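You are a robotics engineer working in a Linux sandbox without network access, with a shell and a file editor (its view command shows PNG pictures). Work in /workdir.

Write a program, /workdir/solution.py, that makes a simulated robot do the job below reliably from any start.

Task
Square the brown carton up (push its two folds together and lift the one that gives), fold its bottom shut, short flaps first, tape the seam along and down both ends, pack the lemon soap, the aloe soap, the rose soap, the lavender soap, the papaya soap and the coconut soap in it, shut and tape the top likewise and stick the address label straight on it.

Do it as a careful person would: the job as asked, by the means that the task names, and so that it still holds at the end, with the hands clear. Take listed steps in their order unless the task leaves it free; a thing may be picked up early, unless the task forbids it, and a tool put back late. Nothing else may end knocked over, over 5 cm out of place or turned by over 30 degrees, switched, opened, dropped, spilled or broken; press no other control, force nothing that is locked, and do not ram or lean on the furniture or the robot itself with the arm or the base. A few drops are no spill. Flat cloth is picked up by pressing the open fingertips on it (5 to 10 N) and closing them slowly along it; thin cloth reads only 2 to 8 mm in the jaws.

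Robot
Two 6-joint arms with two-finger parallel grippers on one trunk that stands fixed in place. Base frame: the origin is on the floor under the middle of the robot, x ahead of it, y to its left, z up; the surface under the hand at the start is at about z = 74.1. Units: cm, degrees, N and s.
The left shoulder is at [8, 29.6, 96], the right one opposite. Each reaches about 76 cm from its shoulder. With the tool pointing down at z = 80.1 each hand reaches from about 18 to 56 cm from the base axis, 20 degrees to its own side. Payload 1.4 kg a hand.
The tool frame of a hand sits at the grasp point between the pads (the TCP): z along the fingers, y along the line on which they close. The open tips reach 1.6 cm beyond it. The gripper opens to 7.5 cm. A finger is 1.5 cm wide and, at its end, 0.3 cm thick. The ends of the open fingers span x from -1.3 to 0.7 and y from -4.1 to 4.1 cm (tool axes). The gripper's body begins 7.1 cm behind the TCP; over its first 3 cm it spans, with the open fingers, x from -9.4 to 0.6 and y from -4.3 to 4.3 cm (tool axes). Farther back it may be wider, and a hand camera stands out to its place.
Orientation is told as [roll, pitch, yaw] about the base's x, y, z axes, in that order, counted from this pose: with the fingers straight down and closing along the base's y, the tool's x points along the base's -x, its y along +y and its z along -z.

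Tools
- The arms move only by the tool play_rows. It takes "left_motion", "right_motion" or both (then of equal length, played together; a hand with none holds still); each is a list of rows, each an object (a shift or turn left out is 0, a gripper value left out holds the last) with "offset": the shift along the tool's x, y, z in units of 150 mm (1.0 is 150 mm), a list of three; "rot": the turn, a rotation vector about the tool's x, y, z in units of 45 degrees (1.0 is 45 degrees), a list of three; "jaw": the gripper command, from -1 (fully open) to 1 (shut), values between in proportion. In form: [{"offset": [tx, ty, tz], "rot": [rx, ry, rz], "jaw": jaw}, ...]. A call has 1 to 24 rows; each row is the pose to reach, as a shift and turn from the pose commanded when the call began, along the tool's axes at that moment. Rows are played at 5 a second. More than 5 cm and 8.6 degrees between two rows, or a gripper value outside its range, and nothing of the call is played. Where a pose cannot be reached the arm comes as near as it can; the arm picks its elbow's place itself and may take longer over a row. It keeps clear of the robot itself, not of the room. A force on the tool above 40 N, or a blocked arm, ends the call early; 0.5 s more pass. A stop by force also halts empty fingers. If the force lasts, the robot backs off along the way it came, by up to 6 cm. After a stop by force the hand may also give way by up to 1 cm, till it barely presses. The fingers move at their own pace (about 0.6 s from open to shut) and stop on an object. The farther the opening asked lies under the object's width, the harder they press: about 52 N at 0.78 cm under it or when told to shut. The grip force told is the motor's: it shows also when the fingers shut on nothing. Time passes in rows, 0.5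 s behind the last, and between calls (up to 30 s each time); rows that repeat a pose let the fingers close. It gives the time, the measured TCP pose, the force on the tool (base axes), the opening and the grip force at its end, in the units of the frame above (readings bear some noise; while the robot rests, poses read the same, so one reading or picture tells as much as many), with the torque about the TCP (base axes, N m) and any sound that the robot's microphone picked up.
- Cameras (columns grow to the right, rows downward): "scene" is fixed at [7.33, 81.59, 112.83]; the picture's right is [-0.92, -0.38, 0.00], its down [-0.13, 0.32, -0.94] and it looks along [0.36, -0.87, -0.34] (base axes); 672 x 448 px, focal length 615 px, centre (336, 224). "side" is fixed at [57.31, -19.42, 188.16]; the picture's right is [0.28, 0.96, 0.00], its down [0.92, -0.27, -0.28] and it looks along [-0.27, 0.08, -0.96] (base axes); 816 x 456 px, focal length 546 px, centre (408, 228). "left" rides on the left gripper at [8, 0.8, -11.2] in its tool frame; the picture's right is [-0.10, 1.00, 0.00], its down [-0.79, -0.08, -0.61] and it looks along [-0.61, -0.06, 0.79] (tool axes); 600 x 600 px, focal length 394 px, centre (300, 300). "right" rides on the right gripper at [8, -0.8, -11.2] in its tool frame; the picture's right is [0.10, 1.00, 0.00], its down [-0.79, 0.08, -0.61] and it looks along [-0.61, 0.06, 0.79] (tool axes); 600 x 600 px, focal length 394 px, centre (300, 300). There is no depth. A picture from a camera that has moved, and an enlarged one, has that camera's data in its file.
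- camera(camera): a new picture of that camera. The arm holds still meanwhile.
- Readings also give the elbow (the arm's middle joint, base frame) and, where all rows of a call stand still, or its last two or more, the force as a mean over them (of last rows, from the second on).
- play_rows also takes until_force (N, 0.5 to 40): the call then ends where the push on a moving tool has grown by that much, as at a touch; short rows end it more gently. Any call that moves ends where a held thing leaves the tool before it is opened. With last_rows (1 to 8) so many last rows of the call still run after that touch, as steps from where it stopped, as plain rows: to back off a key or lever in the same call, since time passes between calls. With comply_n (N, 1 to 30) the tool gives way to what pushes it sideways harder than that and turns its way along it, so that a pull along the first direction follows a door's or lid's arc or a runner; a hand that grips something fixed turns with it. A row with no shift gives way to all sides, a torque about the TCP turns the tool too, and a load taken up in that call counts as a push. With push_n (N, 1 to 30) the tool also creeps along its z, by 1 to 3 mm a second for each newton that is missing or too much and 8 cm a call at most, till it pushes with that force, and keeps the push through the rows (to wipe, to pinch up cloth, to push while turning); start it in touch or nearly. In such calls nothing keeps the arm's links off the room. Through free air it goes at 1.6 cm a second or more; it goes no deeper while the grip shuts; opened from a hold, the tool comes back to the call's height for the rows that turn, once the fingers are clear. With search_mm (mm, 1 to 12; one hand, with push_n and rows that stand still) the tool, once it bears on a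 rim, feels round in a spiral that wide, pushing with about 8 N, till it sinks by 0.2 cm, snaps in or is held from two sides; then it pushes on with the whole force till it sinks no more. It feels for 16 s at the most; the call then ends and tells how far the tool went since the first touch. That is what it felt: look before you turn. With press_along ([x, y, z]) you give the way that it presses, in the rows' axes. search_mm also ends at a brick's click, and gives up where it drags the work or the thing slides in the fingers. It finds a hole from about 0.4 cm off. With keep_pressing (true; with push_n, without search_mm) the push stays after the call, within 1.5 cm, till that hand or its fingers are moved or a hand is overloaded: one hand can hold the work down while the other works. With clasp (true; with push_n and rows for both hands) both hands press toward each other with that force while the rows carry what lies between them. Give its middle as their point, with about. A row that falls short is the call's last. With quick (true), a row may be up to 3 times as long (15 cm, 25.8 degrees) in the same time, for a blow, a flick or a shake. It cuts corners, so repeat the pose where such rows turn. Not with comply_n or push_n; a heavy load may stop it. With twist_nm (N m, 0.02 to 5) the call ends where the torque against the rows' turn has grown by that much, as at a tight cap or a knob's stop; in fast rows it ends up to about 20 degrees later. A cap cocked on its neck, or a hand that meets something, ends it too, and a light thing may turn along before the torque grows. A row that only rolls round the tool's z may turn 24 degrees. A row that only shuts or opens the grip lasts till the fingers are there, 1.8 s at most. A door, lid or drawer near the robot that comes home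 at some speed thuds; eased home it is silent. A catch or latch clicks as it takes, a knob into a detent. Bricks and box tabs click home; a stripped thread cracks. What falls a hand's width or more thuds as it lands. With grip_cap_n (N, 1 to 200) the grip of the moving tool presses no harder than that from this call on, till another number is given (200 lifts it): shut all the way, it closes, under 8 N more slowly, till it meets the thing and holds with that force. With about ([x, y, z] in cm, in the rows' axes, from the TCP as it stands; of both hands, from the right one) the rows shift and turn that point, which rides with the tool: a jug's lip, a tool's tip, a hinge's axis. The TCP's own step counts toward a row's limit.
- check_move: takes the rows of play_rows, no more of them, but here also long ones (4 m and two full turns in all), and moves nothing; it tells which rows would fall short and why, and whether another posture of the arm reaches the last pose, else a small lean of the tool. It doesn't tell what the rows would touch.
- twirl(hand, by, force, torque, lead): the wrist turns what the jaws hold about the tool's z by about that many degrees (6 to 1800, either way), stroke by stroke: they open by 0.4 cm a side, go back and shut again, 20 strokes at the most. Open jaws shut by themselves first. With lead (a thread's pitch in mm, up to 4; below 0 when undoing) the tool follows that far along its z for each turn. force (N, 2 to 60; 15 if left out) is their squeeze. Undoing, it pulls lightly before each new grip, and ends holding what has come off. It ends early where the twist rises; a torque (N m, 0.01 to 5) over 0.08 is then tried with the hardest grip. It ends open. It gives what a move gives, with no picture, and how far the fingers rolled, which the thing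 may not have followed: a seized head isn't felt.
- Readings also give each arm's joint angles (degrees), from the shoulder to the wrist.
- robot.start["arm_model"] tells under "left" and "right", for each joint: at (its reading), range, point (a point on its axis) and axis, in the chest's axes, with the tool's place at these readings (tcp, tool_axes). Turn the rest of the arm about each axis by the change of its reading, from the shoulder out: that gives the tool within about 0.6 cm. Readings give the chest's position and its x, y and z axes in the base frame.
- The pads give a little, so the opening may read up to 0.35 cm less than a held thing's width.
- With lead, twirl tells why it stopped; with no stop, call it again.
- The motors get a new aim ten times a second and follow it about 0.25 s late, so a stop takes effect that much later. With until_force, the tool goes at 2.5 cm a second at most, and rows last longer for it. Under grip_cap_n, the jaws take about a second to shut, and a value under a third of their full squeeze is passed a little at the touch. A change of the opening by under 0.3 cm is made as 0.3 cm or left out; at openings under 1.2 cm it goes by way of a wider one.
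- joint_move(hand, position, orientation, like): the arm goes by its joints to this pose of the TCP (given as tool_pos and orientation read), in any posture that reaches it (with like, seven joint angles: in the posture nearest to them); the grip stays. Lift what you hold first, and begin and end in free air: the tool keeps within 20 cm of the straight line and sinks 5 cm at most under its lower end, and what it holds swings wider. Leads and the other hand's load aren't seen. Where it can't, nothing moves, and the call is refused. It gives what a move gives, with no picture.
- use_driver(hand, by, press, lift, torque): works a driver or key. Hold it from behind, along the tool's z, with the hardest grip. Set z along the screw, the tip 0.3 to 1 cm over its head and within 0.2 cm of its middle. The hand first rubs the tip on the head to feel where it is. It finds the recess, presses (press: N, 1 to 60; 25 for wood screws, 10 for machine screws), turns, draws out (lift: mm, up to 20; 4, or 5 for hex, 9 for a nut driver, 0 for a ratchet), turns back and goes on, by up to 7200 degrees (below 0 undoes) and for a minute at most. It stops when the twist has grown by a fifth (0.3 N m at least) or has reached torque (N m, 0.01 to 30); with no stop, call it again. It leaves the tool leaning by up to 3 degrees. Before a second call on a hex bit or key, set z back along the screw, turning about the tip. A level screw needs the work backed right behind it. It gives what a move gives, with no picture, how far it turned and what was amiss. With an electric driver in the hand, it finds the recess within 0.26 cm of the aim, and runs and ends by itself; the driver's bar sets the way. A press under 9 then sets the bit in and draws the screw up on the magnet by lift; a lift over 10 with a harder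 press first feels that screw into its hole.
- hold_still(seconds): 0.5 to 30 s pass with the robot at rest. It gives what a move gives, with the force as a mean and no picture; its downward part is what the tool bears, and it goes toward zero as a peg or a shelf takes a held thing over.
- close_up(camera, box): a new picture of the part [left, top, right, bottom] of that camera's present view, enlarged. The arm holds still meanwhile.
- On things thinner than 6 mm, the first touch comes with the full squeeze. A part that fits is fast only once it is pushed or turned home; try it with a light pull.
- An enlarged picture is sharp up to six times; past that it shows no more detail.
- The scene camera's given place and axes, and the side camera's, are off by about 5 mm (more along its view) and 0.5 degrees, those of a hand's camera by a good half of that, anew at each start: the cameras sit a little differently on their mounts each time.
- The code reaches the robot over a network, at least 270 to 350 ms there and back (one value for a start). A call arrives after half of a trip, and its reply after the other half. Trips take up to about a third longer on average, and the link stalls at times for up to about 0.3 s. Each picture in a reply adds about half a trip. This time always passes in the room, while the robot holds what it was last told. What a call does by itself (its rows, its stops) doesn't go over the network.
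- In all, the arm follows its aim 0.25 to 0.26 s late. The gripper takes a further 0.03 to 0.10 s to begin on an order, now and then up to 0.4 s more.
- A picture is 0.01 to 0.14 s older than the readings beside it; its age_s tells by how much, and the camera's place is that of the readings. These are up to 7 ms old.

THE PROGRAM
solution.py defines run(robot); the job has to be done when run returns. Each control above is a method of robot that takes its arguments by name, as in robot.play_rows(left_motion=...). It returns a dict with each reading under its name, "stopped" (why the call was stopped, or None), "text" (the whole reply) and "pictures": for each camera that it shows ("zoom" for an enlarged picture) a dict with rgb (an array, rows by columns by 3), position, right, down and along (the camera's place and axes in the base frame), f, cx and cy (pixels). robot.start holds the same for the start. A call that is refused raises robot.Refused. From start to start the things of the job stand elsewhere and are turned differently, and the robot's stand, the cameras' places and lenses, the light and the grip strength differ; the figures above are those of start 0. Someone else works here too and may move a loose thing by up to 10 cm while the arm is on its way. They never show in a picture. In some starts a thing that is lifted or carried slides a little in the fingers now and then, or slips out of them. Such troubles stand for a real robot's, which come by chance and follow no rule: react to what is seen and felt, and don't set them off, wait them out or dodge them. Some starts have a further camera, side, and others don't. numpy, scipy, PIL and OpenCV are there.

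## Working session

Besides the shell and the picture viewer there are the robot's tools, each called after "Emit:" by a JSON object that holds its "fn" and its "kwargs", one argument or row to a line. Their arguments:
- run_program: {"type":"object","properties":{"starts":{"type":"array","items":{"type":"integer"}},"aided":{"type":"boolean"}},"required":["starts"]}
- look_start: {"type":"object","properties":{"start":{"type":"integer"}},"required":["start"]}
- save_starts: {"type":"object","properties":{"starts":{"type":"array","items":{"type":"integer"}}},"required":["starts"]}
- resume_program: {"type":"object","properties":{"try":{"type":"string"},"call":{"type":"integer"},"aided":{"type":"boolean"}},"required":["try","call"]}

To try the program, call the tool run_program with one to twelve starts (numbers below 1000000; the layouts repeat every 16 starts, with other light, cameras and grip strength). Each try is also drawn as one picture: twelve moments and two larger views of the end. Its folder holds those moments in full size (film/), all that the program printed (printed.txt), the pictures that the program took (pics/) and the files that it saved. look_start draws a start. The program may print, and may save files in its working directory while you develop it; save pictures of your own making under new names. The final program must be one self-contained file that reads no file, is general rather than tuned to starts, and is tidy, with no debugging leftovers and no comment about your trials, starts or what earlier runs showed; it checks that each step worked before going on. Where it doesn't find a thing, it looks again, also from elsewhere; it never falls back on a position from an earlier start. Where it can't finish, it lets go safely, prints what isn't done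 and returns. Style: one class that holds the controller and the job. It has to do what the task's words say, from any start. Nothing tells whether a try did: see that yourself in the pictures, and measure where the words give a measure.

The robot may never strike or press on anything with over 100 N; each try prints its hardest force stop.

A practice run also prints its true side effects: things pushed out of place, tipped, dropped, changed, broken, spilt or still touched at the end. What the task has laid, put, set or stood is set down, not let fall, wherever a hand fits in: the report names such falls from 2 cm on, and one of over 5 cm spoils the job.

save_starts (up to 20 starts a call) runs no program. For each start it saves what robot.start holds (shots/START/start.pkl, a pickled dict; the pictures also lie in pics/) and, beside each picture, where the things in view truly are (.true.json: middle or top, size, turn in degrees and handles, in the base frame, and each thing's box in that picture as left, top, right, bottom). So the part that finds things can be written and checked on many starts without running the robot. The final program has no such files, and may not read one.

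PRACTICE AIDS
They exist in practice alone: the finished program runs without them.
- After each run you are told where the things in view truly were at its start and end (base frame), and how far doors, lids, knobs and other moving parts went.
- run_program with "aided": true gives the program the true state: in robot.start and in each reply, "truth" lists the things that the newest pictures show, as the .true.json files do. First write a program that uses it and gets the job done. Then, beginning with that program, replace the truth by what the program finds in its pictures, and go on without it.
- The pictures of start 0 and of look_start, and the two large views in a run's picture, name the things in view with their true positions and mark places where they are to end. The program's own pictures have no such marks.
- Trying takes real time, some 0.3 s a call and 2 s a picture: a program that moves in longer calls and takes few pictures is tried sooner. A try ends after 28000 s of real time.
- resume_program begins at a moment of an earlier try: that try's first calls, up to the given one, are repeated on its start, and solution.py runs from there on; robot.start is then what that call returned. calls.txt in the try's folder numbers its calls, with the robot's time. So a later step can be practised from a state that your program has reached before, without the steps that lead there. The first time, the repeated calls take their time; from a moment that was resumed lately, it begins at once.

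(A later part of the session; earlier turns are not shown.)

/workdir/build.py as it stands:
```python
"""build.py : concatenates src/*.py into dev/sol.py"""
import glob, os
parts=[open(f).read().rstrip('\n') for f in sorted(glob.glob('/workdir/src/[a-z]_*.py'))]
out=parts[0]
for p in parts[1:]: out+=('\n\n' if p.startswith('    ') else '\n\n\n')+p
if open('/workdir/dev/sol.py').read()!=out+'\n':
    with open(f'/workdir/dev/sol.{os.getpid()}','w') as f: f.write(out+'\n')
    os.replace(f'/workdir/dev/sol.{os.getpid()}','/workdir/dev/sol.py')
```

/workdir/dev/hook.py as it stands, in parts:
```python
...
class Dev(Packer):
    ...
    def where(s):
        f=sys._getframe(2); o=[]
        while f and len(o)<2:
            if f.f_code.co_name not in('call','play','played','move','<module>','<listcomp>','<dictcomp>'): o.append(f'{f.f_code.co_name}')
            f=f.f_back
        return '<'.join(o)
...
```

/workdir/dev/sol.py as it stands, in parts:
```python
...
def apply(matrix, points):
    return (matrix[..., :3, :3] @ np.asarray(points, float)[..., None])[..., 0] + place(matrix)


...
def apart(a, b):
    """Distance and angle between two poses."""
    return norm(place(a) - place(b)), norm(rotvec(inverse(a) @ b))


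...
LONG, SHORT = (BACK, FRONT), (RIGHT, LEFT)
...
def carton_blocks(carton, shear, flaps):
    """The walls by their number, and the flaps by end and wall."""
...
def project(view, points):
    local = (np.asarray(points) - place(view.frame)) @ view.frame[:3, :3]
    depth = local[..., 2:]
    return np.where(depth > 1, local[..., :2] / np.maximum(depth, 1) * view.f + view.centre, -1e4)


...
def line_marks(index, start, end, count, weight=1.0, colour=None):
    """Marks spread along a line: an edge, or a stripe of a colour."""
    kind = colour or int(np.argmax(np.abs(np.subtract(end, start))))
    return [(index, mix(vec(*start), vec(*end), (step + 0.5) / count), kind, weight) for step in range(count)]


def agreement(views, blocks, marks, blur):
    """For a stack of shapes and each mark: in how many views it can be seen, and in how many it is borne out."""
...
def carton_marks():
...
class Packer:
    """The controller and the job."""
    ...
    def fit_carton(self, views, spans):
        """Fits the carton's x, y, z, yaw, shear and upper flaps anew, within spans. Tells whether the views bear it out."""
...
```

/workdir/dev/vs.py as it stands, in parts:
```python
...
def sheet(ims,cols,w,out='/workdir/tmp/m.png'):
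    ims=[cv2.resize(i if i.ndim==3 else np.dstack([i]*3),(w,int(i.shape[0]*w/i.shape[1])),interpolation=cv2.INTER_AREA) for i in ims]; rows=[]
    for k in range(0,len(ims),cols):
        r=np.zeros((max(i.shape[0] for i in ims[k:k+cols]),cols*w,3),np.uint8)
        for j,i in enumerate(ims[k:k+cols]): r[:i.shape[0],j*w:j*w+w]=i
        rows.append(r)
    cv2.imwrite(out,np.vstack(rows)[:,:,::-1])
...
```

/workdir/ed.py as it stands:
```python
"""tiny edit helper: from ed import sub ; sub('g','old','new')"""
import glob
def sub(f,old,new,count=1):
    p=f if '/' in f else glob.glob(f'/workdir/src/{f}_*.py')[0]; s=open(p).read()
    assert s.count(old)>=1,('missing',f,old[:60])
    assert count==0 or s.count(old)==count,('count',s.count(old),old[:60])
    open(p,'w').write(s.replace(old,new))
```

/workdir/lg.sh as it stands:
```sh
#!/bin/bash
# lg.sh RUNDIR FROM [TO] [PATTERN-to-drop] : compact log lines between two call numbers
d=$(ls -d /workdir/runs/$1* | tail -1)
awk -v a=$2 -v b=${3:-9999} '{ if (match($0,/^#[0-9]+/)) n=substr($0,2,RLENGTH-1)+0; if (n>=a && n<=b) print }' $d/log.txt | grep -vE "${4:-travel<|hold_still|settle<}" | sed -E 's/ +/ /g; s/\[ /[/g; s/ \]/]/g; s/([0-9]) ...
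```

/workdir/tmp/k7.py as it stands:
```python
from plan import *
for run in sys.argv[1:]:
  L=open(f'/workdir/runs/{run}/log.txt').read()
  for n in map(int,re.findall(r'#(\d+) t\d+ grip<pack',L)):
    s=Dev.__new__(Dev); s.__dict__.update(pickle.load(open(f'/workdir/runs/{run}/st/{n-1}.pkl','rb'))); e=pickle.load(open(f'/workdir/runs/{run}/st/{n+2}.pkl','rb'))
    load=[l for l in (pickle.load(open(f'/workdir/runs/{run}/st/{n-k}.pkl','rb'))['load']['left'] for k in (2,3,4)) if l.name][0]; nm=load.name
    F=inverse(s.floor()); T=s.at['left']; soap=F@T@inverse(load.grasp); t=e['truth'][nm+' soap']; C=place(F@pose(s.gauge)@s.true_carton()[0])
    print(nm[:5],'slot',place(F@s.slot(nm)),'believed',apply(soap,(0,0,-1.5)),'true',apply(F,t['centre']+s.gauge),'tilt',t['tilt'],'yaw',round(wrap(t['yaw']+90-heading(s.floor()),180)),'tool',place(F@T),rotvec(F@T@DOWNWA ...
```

```bash
cd /workdir && for r in 78 65 53 55 76; do grep -B1 -E "TROUBLE the (tape doesn|carton has moved)" runs/084_start$r/log.txt | grep FIT | sed -E 's/ +/ /g; s/z\[[^]]*\]//; s/\. / /g; s/\.\]/]/g' | cut -c1-140 | head -4; done; ls runs/084_start78/st | grep fit | tr '\n' ' ' | cut -c1-400; cat dev/vs.py | head -20
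```

```text
#375 FIT q0.67 C[39.2 -8 87.7] u134  sh90 bot[85 97 80 94] top[0 0 0 0] err[-0 0 0.1] 0.2 sh1 f[ -5 1 -11 1]
#396 FIT q0.60 C[39.2 -8 87.7] u134  sh90 bot[86 97 79 96] top[0 0 0 0] err[0 0.1 0.1] 0.3 sh1 f[]
#425 FIT q0.61 C[ 38.1 -10.1 87.7] u133  sh90 bot[85 96 79 94] top[0 0 0 0] err[-1.1 -2.1 0.1] 1.3 sh1 f[] BAD
#518 FIT q0.71 C[39.4 -8.2 87.7] u134  sh90 bot[87 102 73 111] top[0 0 0 0] err[0.1 0 0.1] 0.5 sh1 f[ -4 7 -18 18] BAD
#893 FIT q0.73 C[40.8 -7.9 80.7] u134  sh89 bot[90 90 90 90] top[79 101 89 100] err[-0.2 0.1 0.4] 0.6 sh-1 f[-11 11 -1 10]
#978 FIT q0.75 C[40.9 -8 80.7] u134  sh89 bot[90 90 90 90] top[78 147 94 91] err[-0.2 0.1 0.4] 0.5 sh-1 f[-12 57 4 1] BAD
#887 FIT q0.76 C[41.1 -8.6 80 ] u133  sh91 bot[90 90 90 90] top[78 93 95 92] err[-0 -0 0.3] 0.5 sh1 f[-12 -4 5 2]
#378 FIT q0.72 C[ 39.7 -10 87.3] u133  sh90 bot[87 97 79 145] top[0 0 0 0] err[-0.2 0 0.1] 0.4 sh1 f[ -4 0 -12 48] BAD
#461 FIT q0.74 C[39.9 -9.9 87.3] u133  sh89 bot[88 93 79 99] top[0 0 0 0] err[-0 0.2 0.1] 0.3 sh0 f[ -3 -4 -12 3]
#545 FIT q0.72 C[ 39.9 -10.2 87.3] u134  sh89 bot[87 103 77 98] top[0 0 0 0] err[-0.2 -0 0.1] 0.1 sh0 f[ -4 6 -13 1]
#466 FIT q0.76 C[39.2 -5.5 88 ] u140  sh88 bot[87 96 81 90] top[0 0 0 0] err[0 0.1 0.1] 0.2 sh1 f[-3 0 -9 -1]
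#553 FIT q0.74 C[39.3 -5.8 88 ] u141  sh87 bot[89 144 81 88] top[0 0 0 0] err[-0 -0 0.1] 0.4 sh-1 f[-2 48 -9 -3] BAD
#639 FIT q0.75 C[39.5 -5.9 88 ] u141  sh88 bot[88 138 81 102] top[0 0 0 0] err[0 0.1 0.1] 0.0 sh0 f[ -2 43 -10 11] BAD
#725 FIT q0.76 C[39.6 -6.2 88 ] u141  sh88 bot[88 94 81 92] top[0 0 0 0] err[ 0 -0 0.1] 0.3 sh-0 f[ -3 -1 -10 1]
fit104.pkl fit109.pkl fit129.pkl fit135.pkl fit152.pkl fit158.pkl fit175.pkl fit182.pkl fit201.pkl fit206.pkl fit224.pkl fit230.pkl fit248.pkl fit255.pkl fit278.pkl fit300.pkl fit313.pkl fit318.pkl fit375.pkl fit383.pkl fit396.pkl fit412.pkl fit425.pkl fit441.pkl fit454.pkl fit459.pkl fit518.pkl fit527.pkl fit540.pkl fit556.pkl fit569.pkl fit575.pkl fit61.pkl fit632.pkl fit640.pkl fit653.pkl fit66
"""helpers to look at views offline"""
import sys,glob,pickle,time; sys.path.insert(0,'/workdir/dev')
from hook import *
def sheet(ims,cols,w,out='/workdir/tmp/m.png'):
    ims=[cv2.resize(i if i.ndim==3 else np.dstack([i]*3),(w,int(i.shape[0]*w/i.shape[1])),interpolation=cv2.INTER_AREA) for i in ims]; rows=[]
    for k in range(0,len(ims),cols):
        r=np.zeros((max(i.shape[0] for i in ims[k:k+cols]),cols*w,3),np.uint8)
        for j,i in enumerate(ims[k:k+cols]): r[:i.shape[0],j*w:j*w+w]=i
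        rows.append(r)
    cv2.imwrite(out,np.vstack(rows)[:,:,::-1])
def masked(v): return np.where(v.clear[...,None],v.rgb,v.rgb//2+np.uint8([0,0,60]))
import json
def layout(i):
    """true places of a layout"""
    i%=16
    T={t['name']:t for f in glob.glob(f'/workdir/shots/{i}/pics/*.true.json') for t in json.load(open(f))['things']}
    c=T['brown carton']; l=T['address label']; table=np.mean([c['centre'][2]-.18,c['foot_top_z'][0],l['centre'][2]-8.61])
    flat=pose((*c['centre'][:2],table),turn(z=c['yaw']+90)); label=pose(l['centre'],turn(z=l['yaw']+90))
    soaps={n:(pose(T[n+' soap']['centre'],turn(z=T[n+' soap']['yaw']+90)),np.array(T[n+' soap']['size'])[[1,0,2]]/2) for n in SOAPS}
    return SimpleNamespace(table=table,flat=flat,label=label,gun=label@shift(-11.02,12.18,-4.62),soaps=soaps)
```

```bash
cd /workdir && cat > tmp/vf.py <<'E'
"""vf.py RUN N : overlay of a stored carton fit"""
import sys; sys.path.insert(0,'/workdir/dev')
from vs import *
def load(run,n,kind='fit'):
    d=pickle.load(open(f'/workdir/runs/{run}/st/{kind}{n}.pkl','rb'))
    for v in d['views']: v.rgb=cv2.imdecode(v.rgb,1); v.free=cv2.imdecode(v.free,0).astype(float)
    return d
def overlay(v,blocks,marks):
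    im=np.where((v.free>100)[...,None],v.rgb,v.rgb//2).copy()
    seen,borne=agreement([v],blocks,marks,0.3)
    for (i,spot,kind,w),a,b in zip(marks,seen,borne):
        if a>0.2:
            p=project(v,apply(blocks[i][0],spot*blocks[i][1])); g=b/a
            cv2.circle(im,tuple(map(int,p)),3,(int(255*(1-g)),int(255*g),255*(kind in COLOURS)),-1)
    W=np.array([m[3] for m in marks]); print(v.camera,round(seen@W,1),round(borne@W/max(seen@W,1e-6),2),end='; ')
    return im
if __name__=='__main__':
    d=load(sys.argv[1],sys.argv[2]); st=d['true'] or d['after']; st=(d['after'][0],*st[1:])
    sheet([overlay(v,list(carton_blocks(*st).values()),carton_marks()) for v in d['views']],4,420)
E
python3 tmp/vf.py 084_start78 375
```

```text
right 46.9 0.64; left 39.1 0.67; scene 28.2 0.63; side 42.5 0.6; 
```

View /workdir/tmp/m.png

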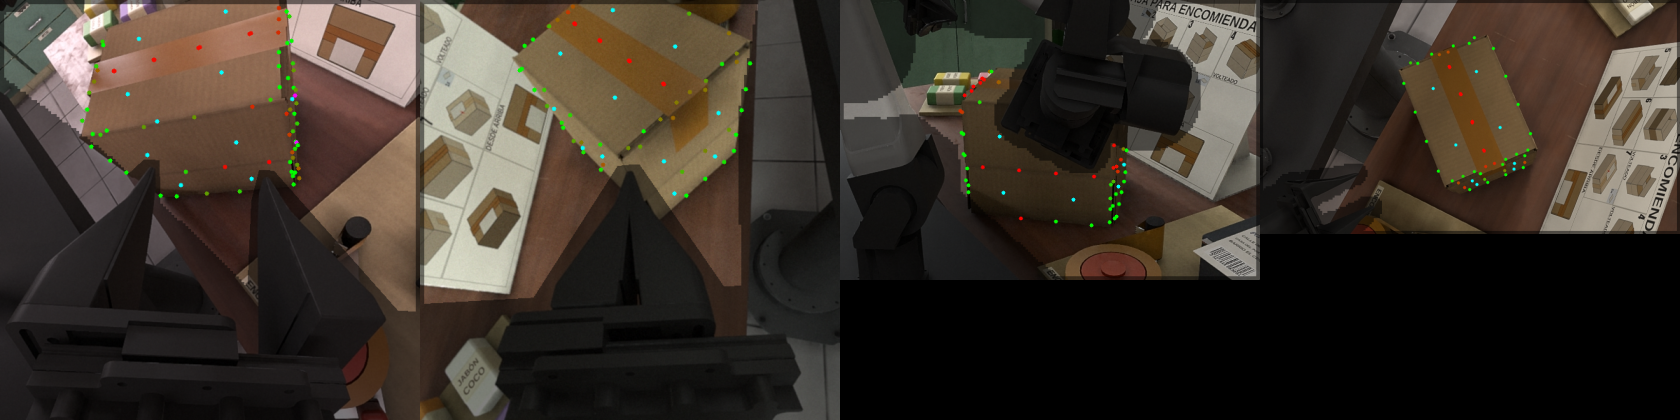

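```bash
cd /workdir && cat > tmp/e1.py <<'E'
import sys; sys.path.insert(0,'/workdir')
from ed import sub
sub('d','''def carton_marks():
    marks = []''','''def carton_marks(flaps):
    """The free edges of long flaps don't show once they are shut."""
    marks = []''')
sub('d','''                marks += line_marks(index, (-1, side, 1), (1, side, 1), 4, 0.8)
''','''                marks += line_marks(index, (-1, side, 1), (1, side, 1), 4 * (name[1] in SHORT or flaps[name] < 85), 0.8)
''')
sub('f','carton_marks(),','carton_marks(self.flaps),')
sub('i','LONG].min() < 84','LONG].min() < 72')
E
python3 tmp/e1.py; sed -i 's/carton_marks())/carton_marks(st[2]))/' tmp/vf.py; python3 build.py; cat > tmp/rf.py <<'E'
import sys; sys.path.insert(0,'/workdir/tmp')
from vf import *
def refit(d,shut=False):
    s=Packer.__new__(Packer); s.carton,s.shear,s.flaps,spans,end=d['before']; s.flaps=s.flaps.copy(); s.doubts=[]; out=[]
    if shut: s.flaps[end]=90
    s.fitted=lambda v,q:out.append(q); s.fit_carton(d['views'],spans); return s,out[0]
if __name__=='__main__':
  for run in sys.argv[1:]:
    a,b,c=[],[],[]
    for n in sorted(int(f.split('fit')[-1][:-4]) for f in glob.glob(f'/workdir/runs/{run}/st/fit*.pkl')):
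        d=load(run,n); C,sh,fl,spans,end=d['before']; up=int(C[2,2]>.5)
        if abs(C[2,2])>.5 and fl[up,LONG].min()>=85:
            s,q=refit(d)
            if end is not None: a.append(f'{q:.2f}/{s.flaps[up,LONG].min():.0f}')
            elif len(b)<8: b.append((q,apart(s.carton,d['true'][0])[0]))
        elif end is not None and 40<fl[end,LONG].min()<65 and len(c)<3:
            s,q=refit(d,True); c.append(f'{q:.2f}/{s.flaps[end,LONG].max():.0f}')
    print(run,'taped',*a,'| other minq %.2f maxerr %.1f'%(np.min(b,0)[0],np.max(b,0)[1]),'| sprung',*c,flush=True)
E
export OMP_NUM_THREADS=1; (python3 tmp/rf.py 084_start{78,65,53,66} > tmp/a.txt 2>&1 &  python3 tmp/rf.py 084_start{55,76,52} > tmp/b.txt 2>&1; wait); cat tmp/a.txt tmp/b.txt
```

```text
084_start78 taped 0.77/87 0.81/88 0.79/87 | other minq 0.75 maxerr 0.2 | sprung 0.80/52 0.74/83
084_start65 taped 0.85/87 0.87/89 0.86/88 0.85/88 | other minq 0.73 maxerr 0.4 | sprung 0.85/50 0.82/50 0.86/46
084_start53 taped 0.81/86 0.86/88 0.88/89 | other minq 0.76 maxerr 0.4 | sprung 0.84/53 0.78/56 0.85/54
084_start66 taped 0.89/90 0.83/90 | other minq 0.73 maxerr 0.4 | sprung 0.87/49 0.85/50 0.83/48
084_start55 taped 0.81/87 0.84/88 0.82/87 0.84/86 0.85/88 | other minq 0.72 maxerr 0.4 | sprung 0.83/51 0.83/53 0.85/49
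084_start76 taped 0.83/87 0.82/88 0.83/88 0.85/89 0.84/88 | other minq 0.76 maxerr 0.2 | sprung 0.80/47 0.81/51
084_start52 taped 0.81/88 0.83/89 | other minq 0.79 maxerr 0.4 | sprung 0.82/50 0.79/50 0.84/50
```

```bash
cd /workdir && CUT=210 ./lg.sh 084_start52 600 1000 'hold_still' | grep -E -B1 "TROUBLE|SEEK coco|STEP pack" | grep -vE "^--|FIT|STEP recover" | sed -E 's/ t[0-9]+ / /; s/; the commanded.*//; s/ approached as far as the arm can: row [0-9]+//' | cut -c1-190 | tail -32; python3 tmp/k7.py runs/084_start52 2>&1 | tail -1 | cut -c1-100
```

```text
#621 STEP pack rose
#653 STEP pack lavender
#686 STEP pack papaya
#695 pick_up<take_soap |L [22 34.6 81.7] e[-0.2 -0.1 2.6] F[-1 0 0] w0.0 stopped in row 3 (left hand): the held thing left the tool
#695 TROUBLE stopped in row 3 (left hand): the held thing left the tool
#696 withdraw<free_hand |R [28.6 -31.9 101.6] e[-0.4 0 0.5] F[0 0 0] w0.0 stopped in row 1 (left hand): the held thing left the tool
#696 TROUBLE stopped in row 1 (left hand): the held thing left the tool
#710 travel<look_at_carton |L [16 26.4 93.1] e[-5.7 -4.1 -4.5] F[0 1 0] w0.0 left hand out of reach, (row 12: the arm would meet the robot's body; short by 0.7 cm 
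#710 TROUBLE a pose is out of reach
#719 STEP pack papaya
#754 STEP pack coconut
#756 travel<pick_up |L [24.4 43.8 86.6] e[-0.2 -0.1 0] F[-1 0 -1] w6.5 
#757 SEEK coconut [27.2 43 79 -14.6 4.5] q1.00 err[0.2 0 -0.1] 0.4
#762 grip<pick_up |L [24.8 43.7 78.9] e[0.3 0.2 0.2] F[0 0 0] w0.0 
#762 TROUBLE the fingers missed the coconut
#771 travel<look_for |L [24.9 38.3 101.2] e[0.1 -0.1 -0.4] F[0 0 0] w0.0 
#772 SEEK coconut [26.1 35.7 79.4 -13.9 4.5] q0.96 err[-0.1 -0.1 0.3] 0.1
#779 STEP pack coconut
#782 travel<pick_up |L [24 36.6 87.4] e[0.5 0.2 0.4] F[0 1 1] w6.5 
#783 SEEK coconut [26.1 35.9 79.4 -14.8 4.5] q1.00 err[-0.1 0 0.3] -0.8
#790 take_soap<pack |L [23.2 36.6 82.2] e[-0.3 0 0.2] F[0 1 0] w0.0 stopped in row 1 (left hand): the held thing left the tool
#790 TROUBLE stopped in row 1 (left hand): the held thing left the tool
#800 travel<look_for |L [23.3 32.1 98.3] e[-0.1 0 -0.3] F[-1 -1 0] w0.0 
#801 SEEK coconut [24.9 36.2 79.7 -14.5 4.4] q0.97 err[-0.1 0.1 0.5] -0.5
#804 travel<look_at_carton |L [16.9 26.8 93.4] e[-6.5 -5.3 -5.3] F[0 0 1] w0.0 left hand out of reach, (row 1: the arm would meet the robot's body; short by 0.8 cm 
#804 TROUBLE a pose is out of reach
#813 STEP pack coconut
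#815 travel<pick_up |L [23.1 36.8 87.5] e[0.7 0 0.3] F[0 0 -1] w6.4 
#816 SEEK coconut [24.8 36.3 79.7 -14.3 4.4] q1.00 err[-0.2 0.2 0.5] -0.3
FileNotFoundError: [Errno 2] No such file or directory: '/workdir/runs/runs/084_start52/log.txt'
```

```bash
cd /workdir && ls && wc -l src/*.py
```

```text
brief.sh
build.py
dev
dryall.sh
dsum.py
dsum.sh
ed.py
final.py
last.sh
lg.sh
mk.py
mont.py
pics
runs
shots
solution.py
src
start0
tmp
tr.sh
   146 src/a_geometry.py
   128 src/b_arm.py
   122 src/c_things.py
   296 src/d_sight.py
   266 src/e_control.py
   185 src/f_look.py
   196 src/g_square.py
   152 src/h_flaps.py
   113 src/i_tape.py
    53 src/j_turn.py
    88 src/k_soaps.py
    71 src/l_label.py
   117 src/m_job.py
  1933 total
```

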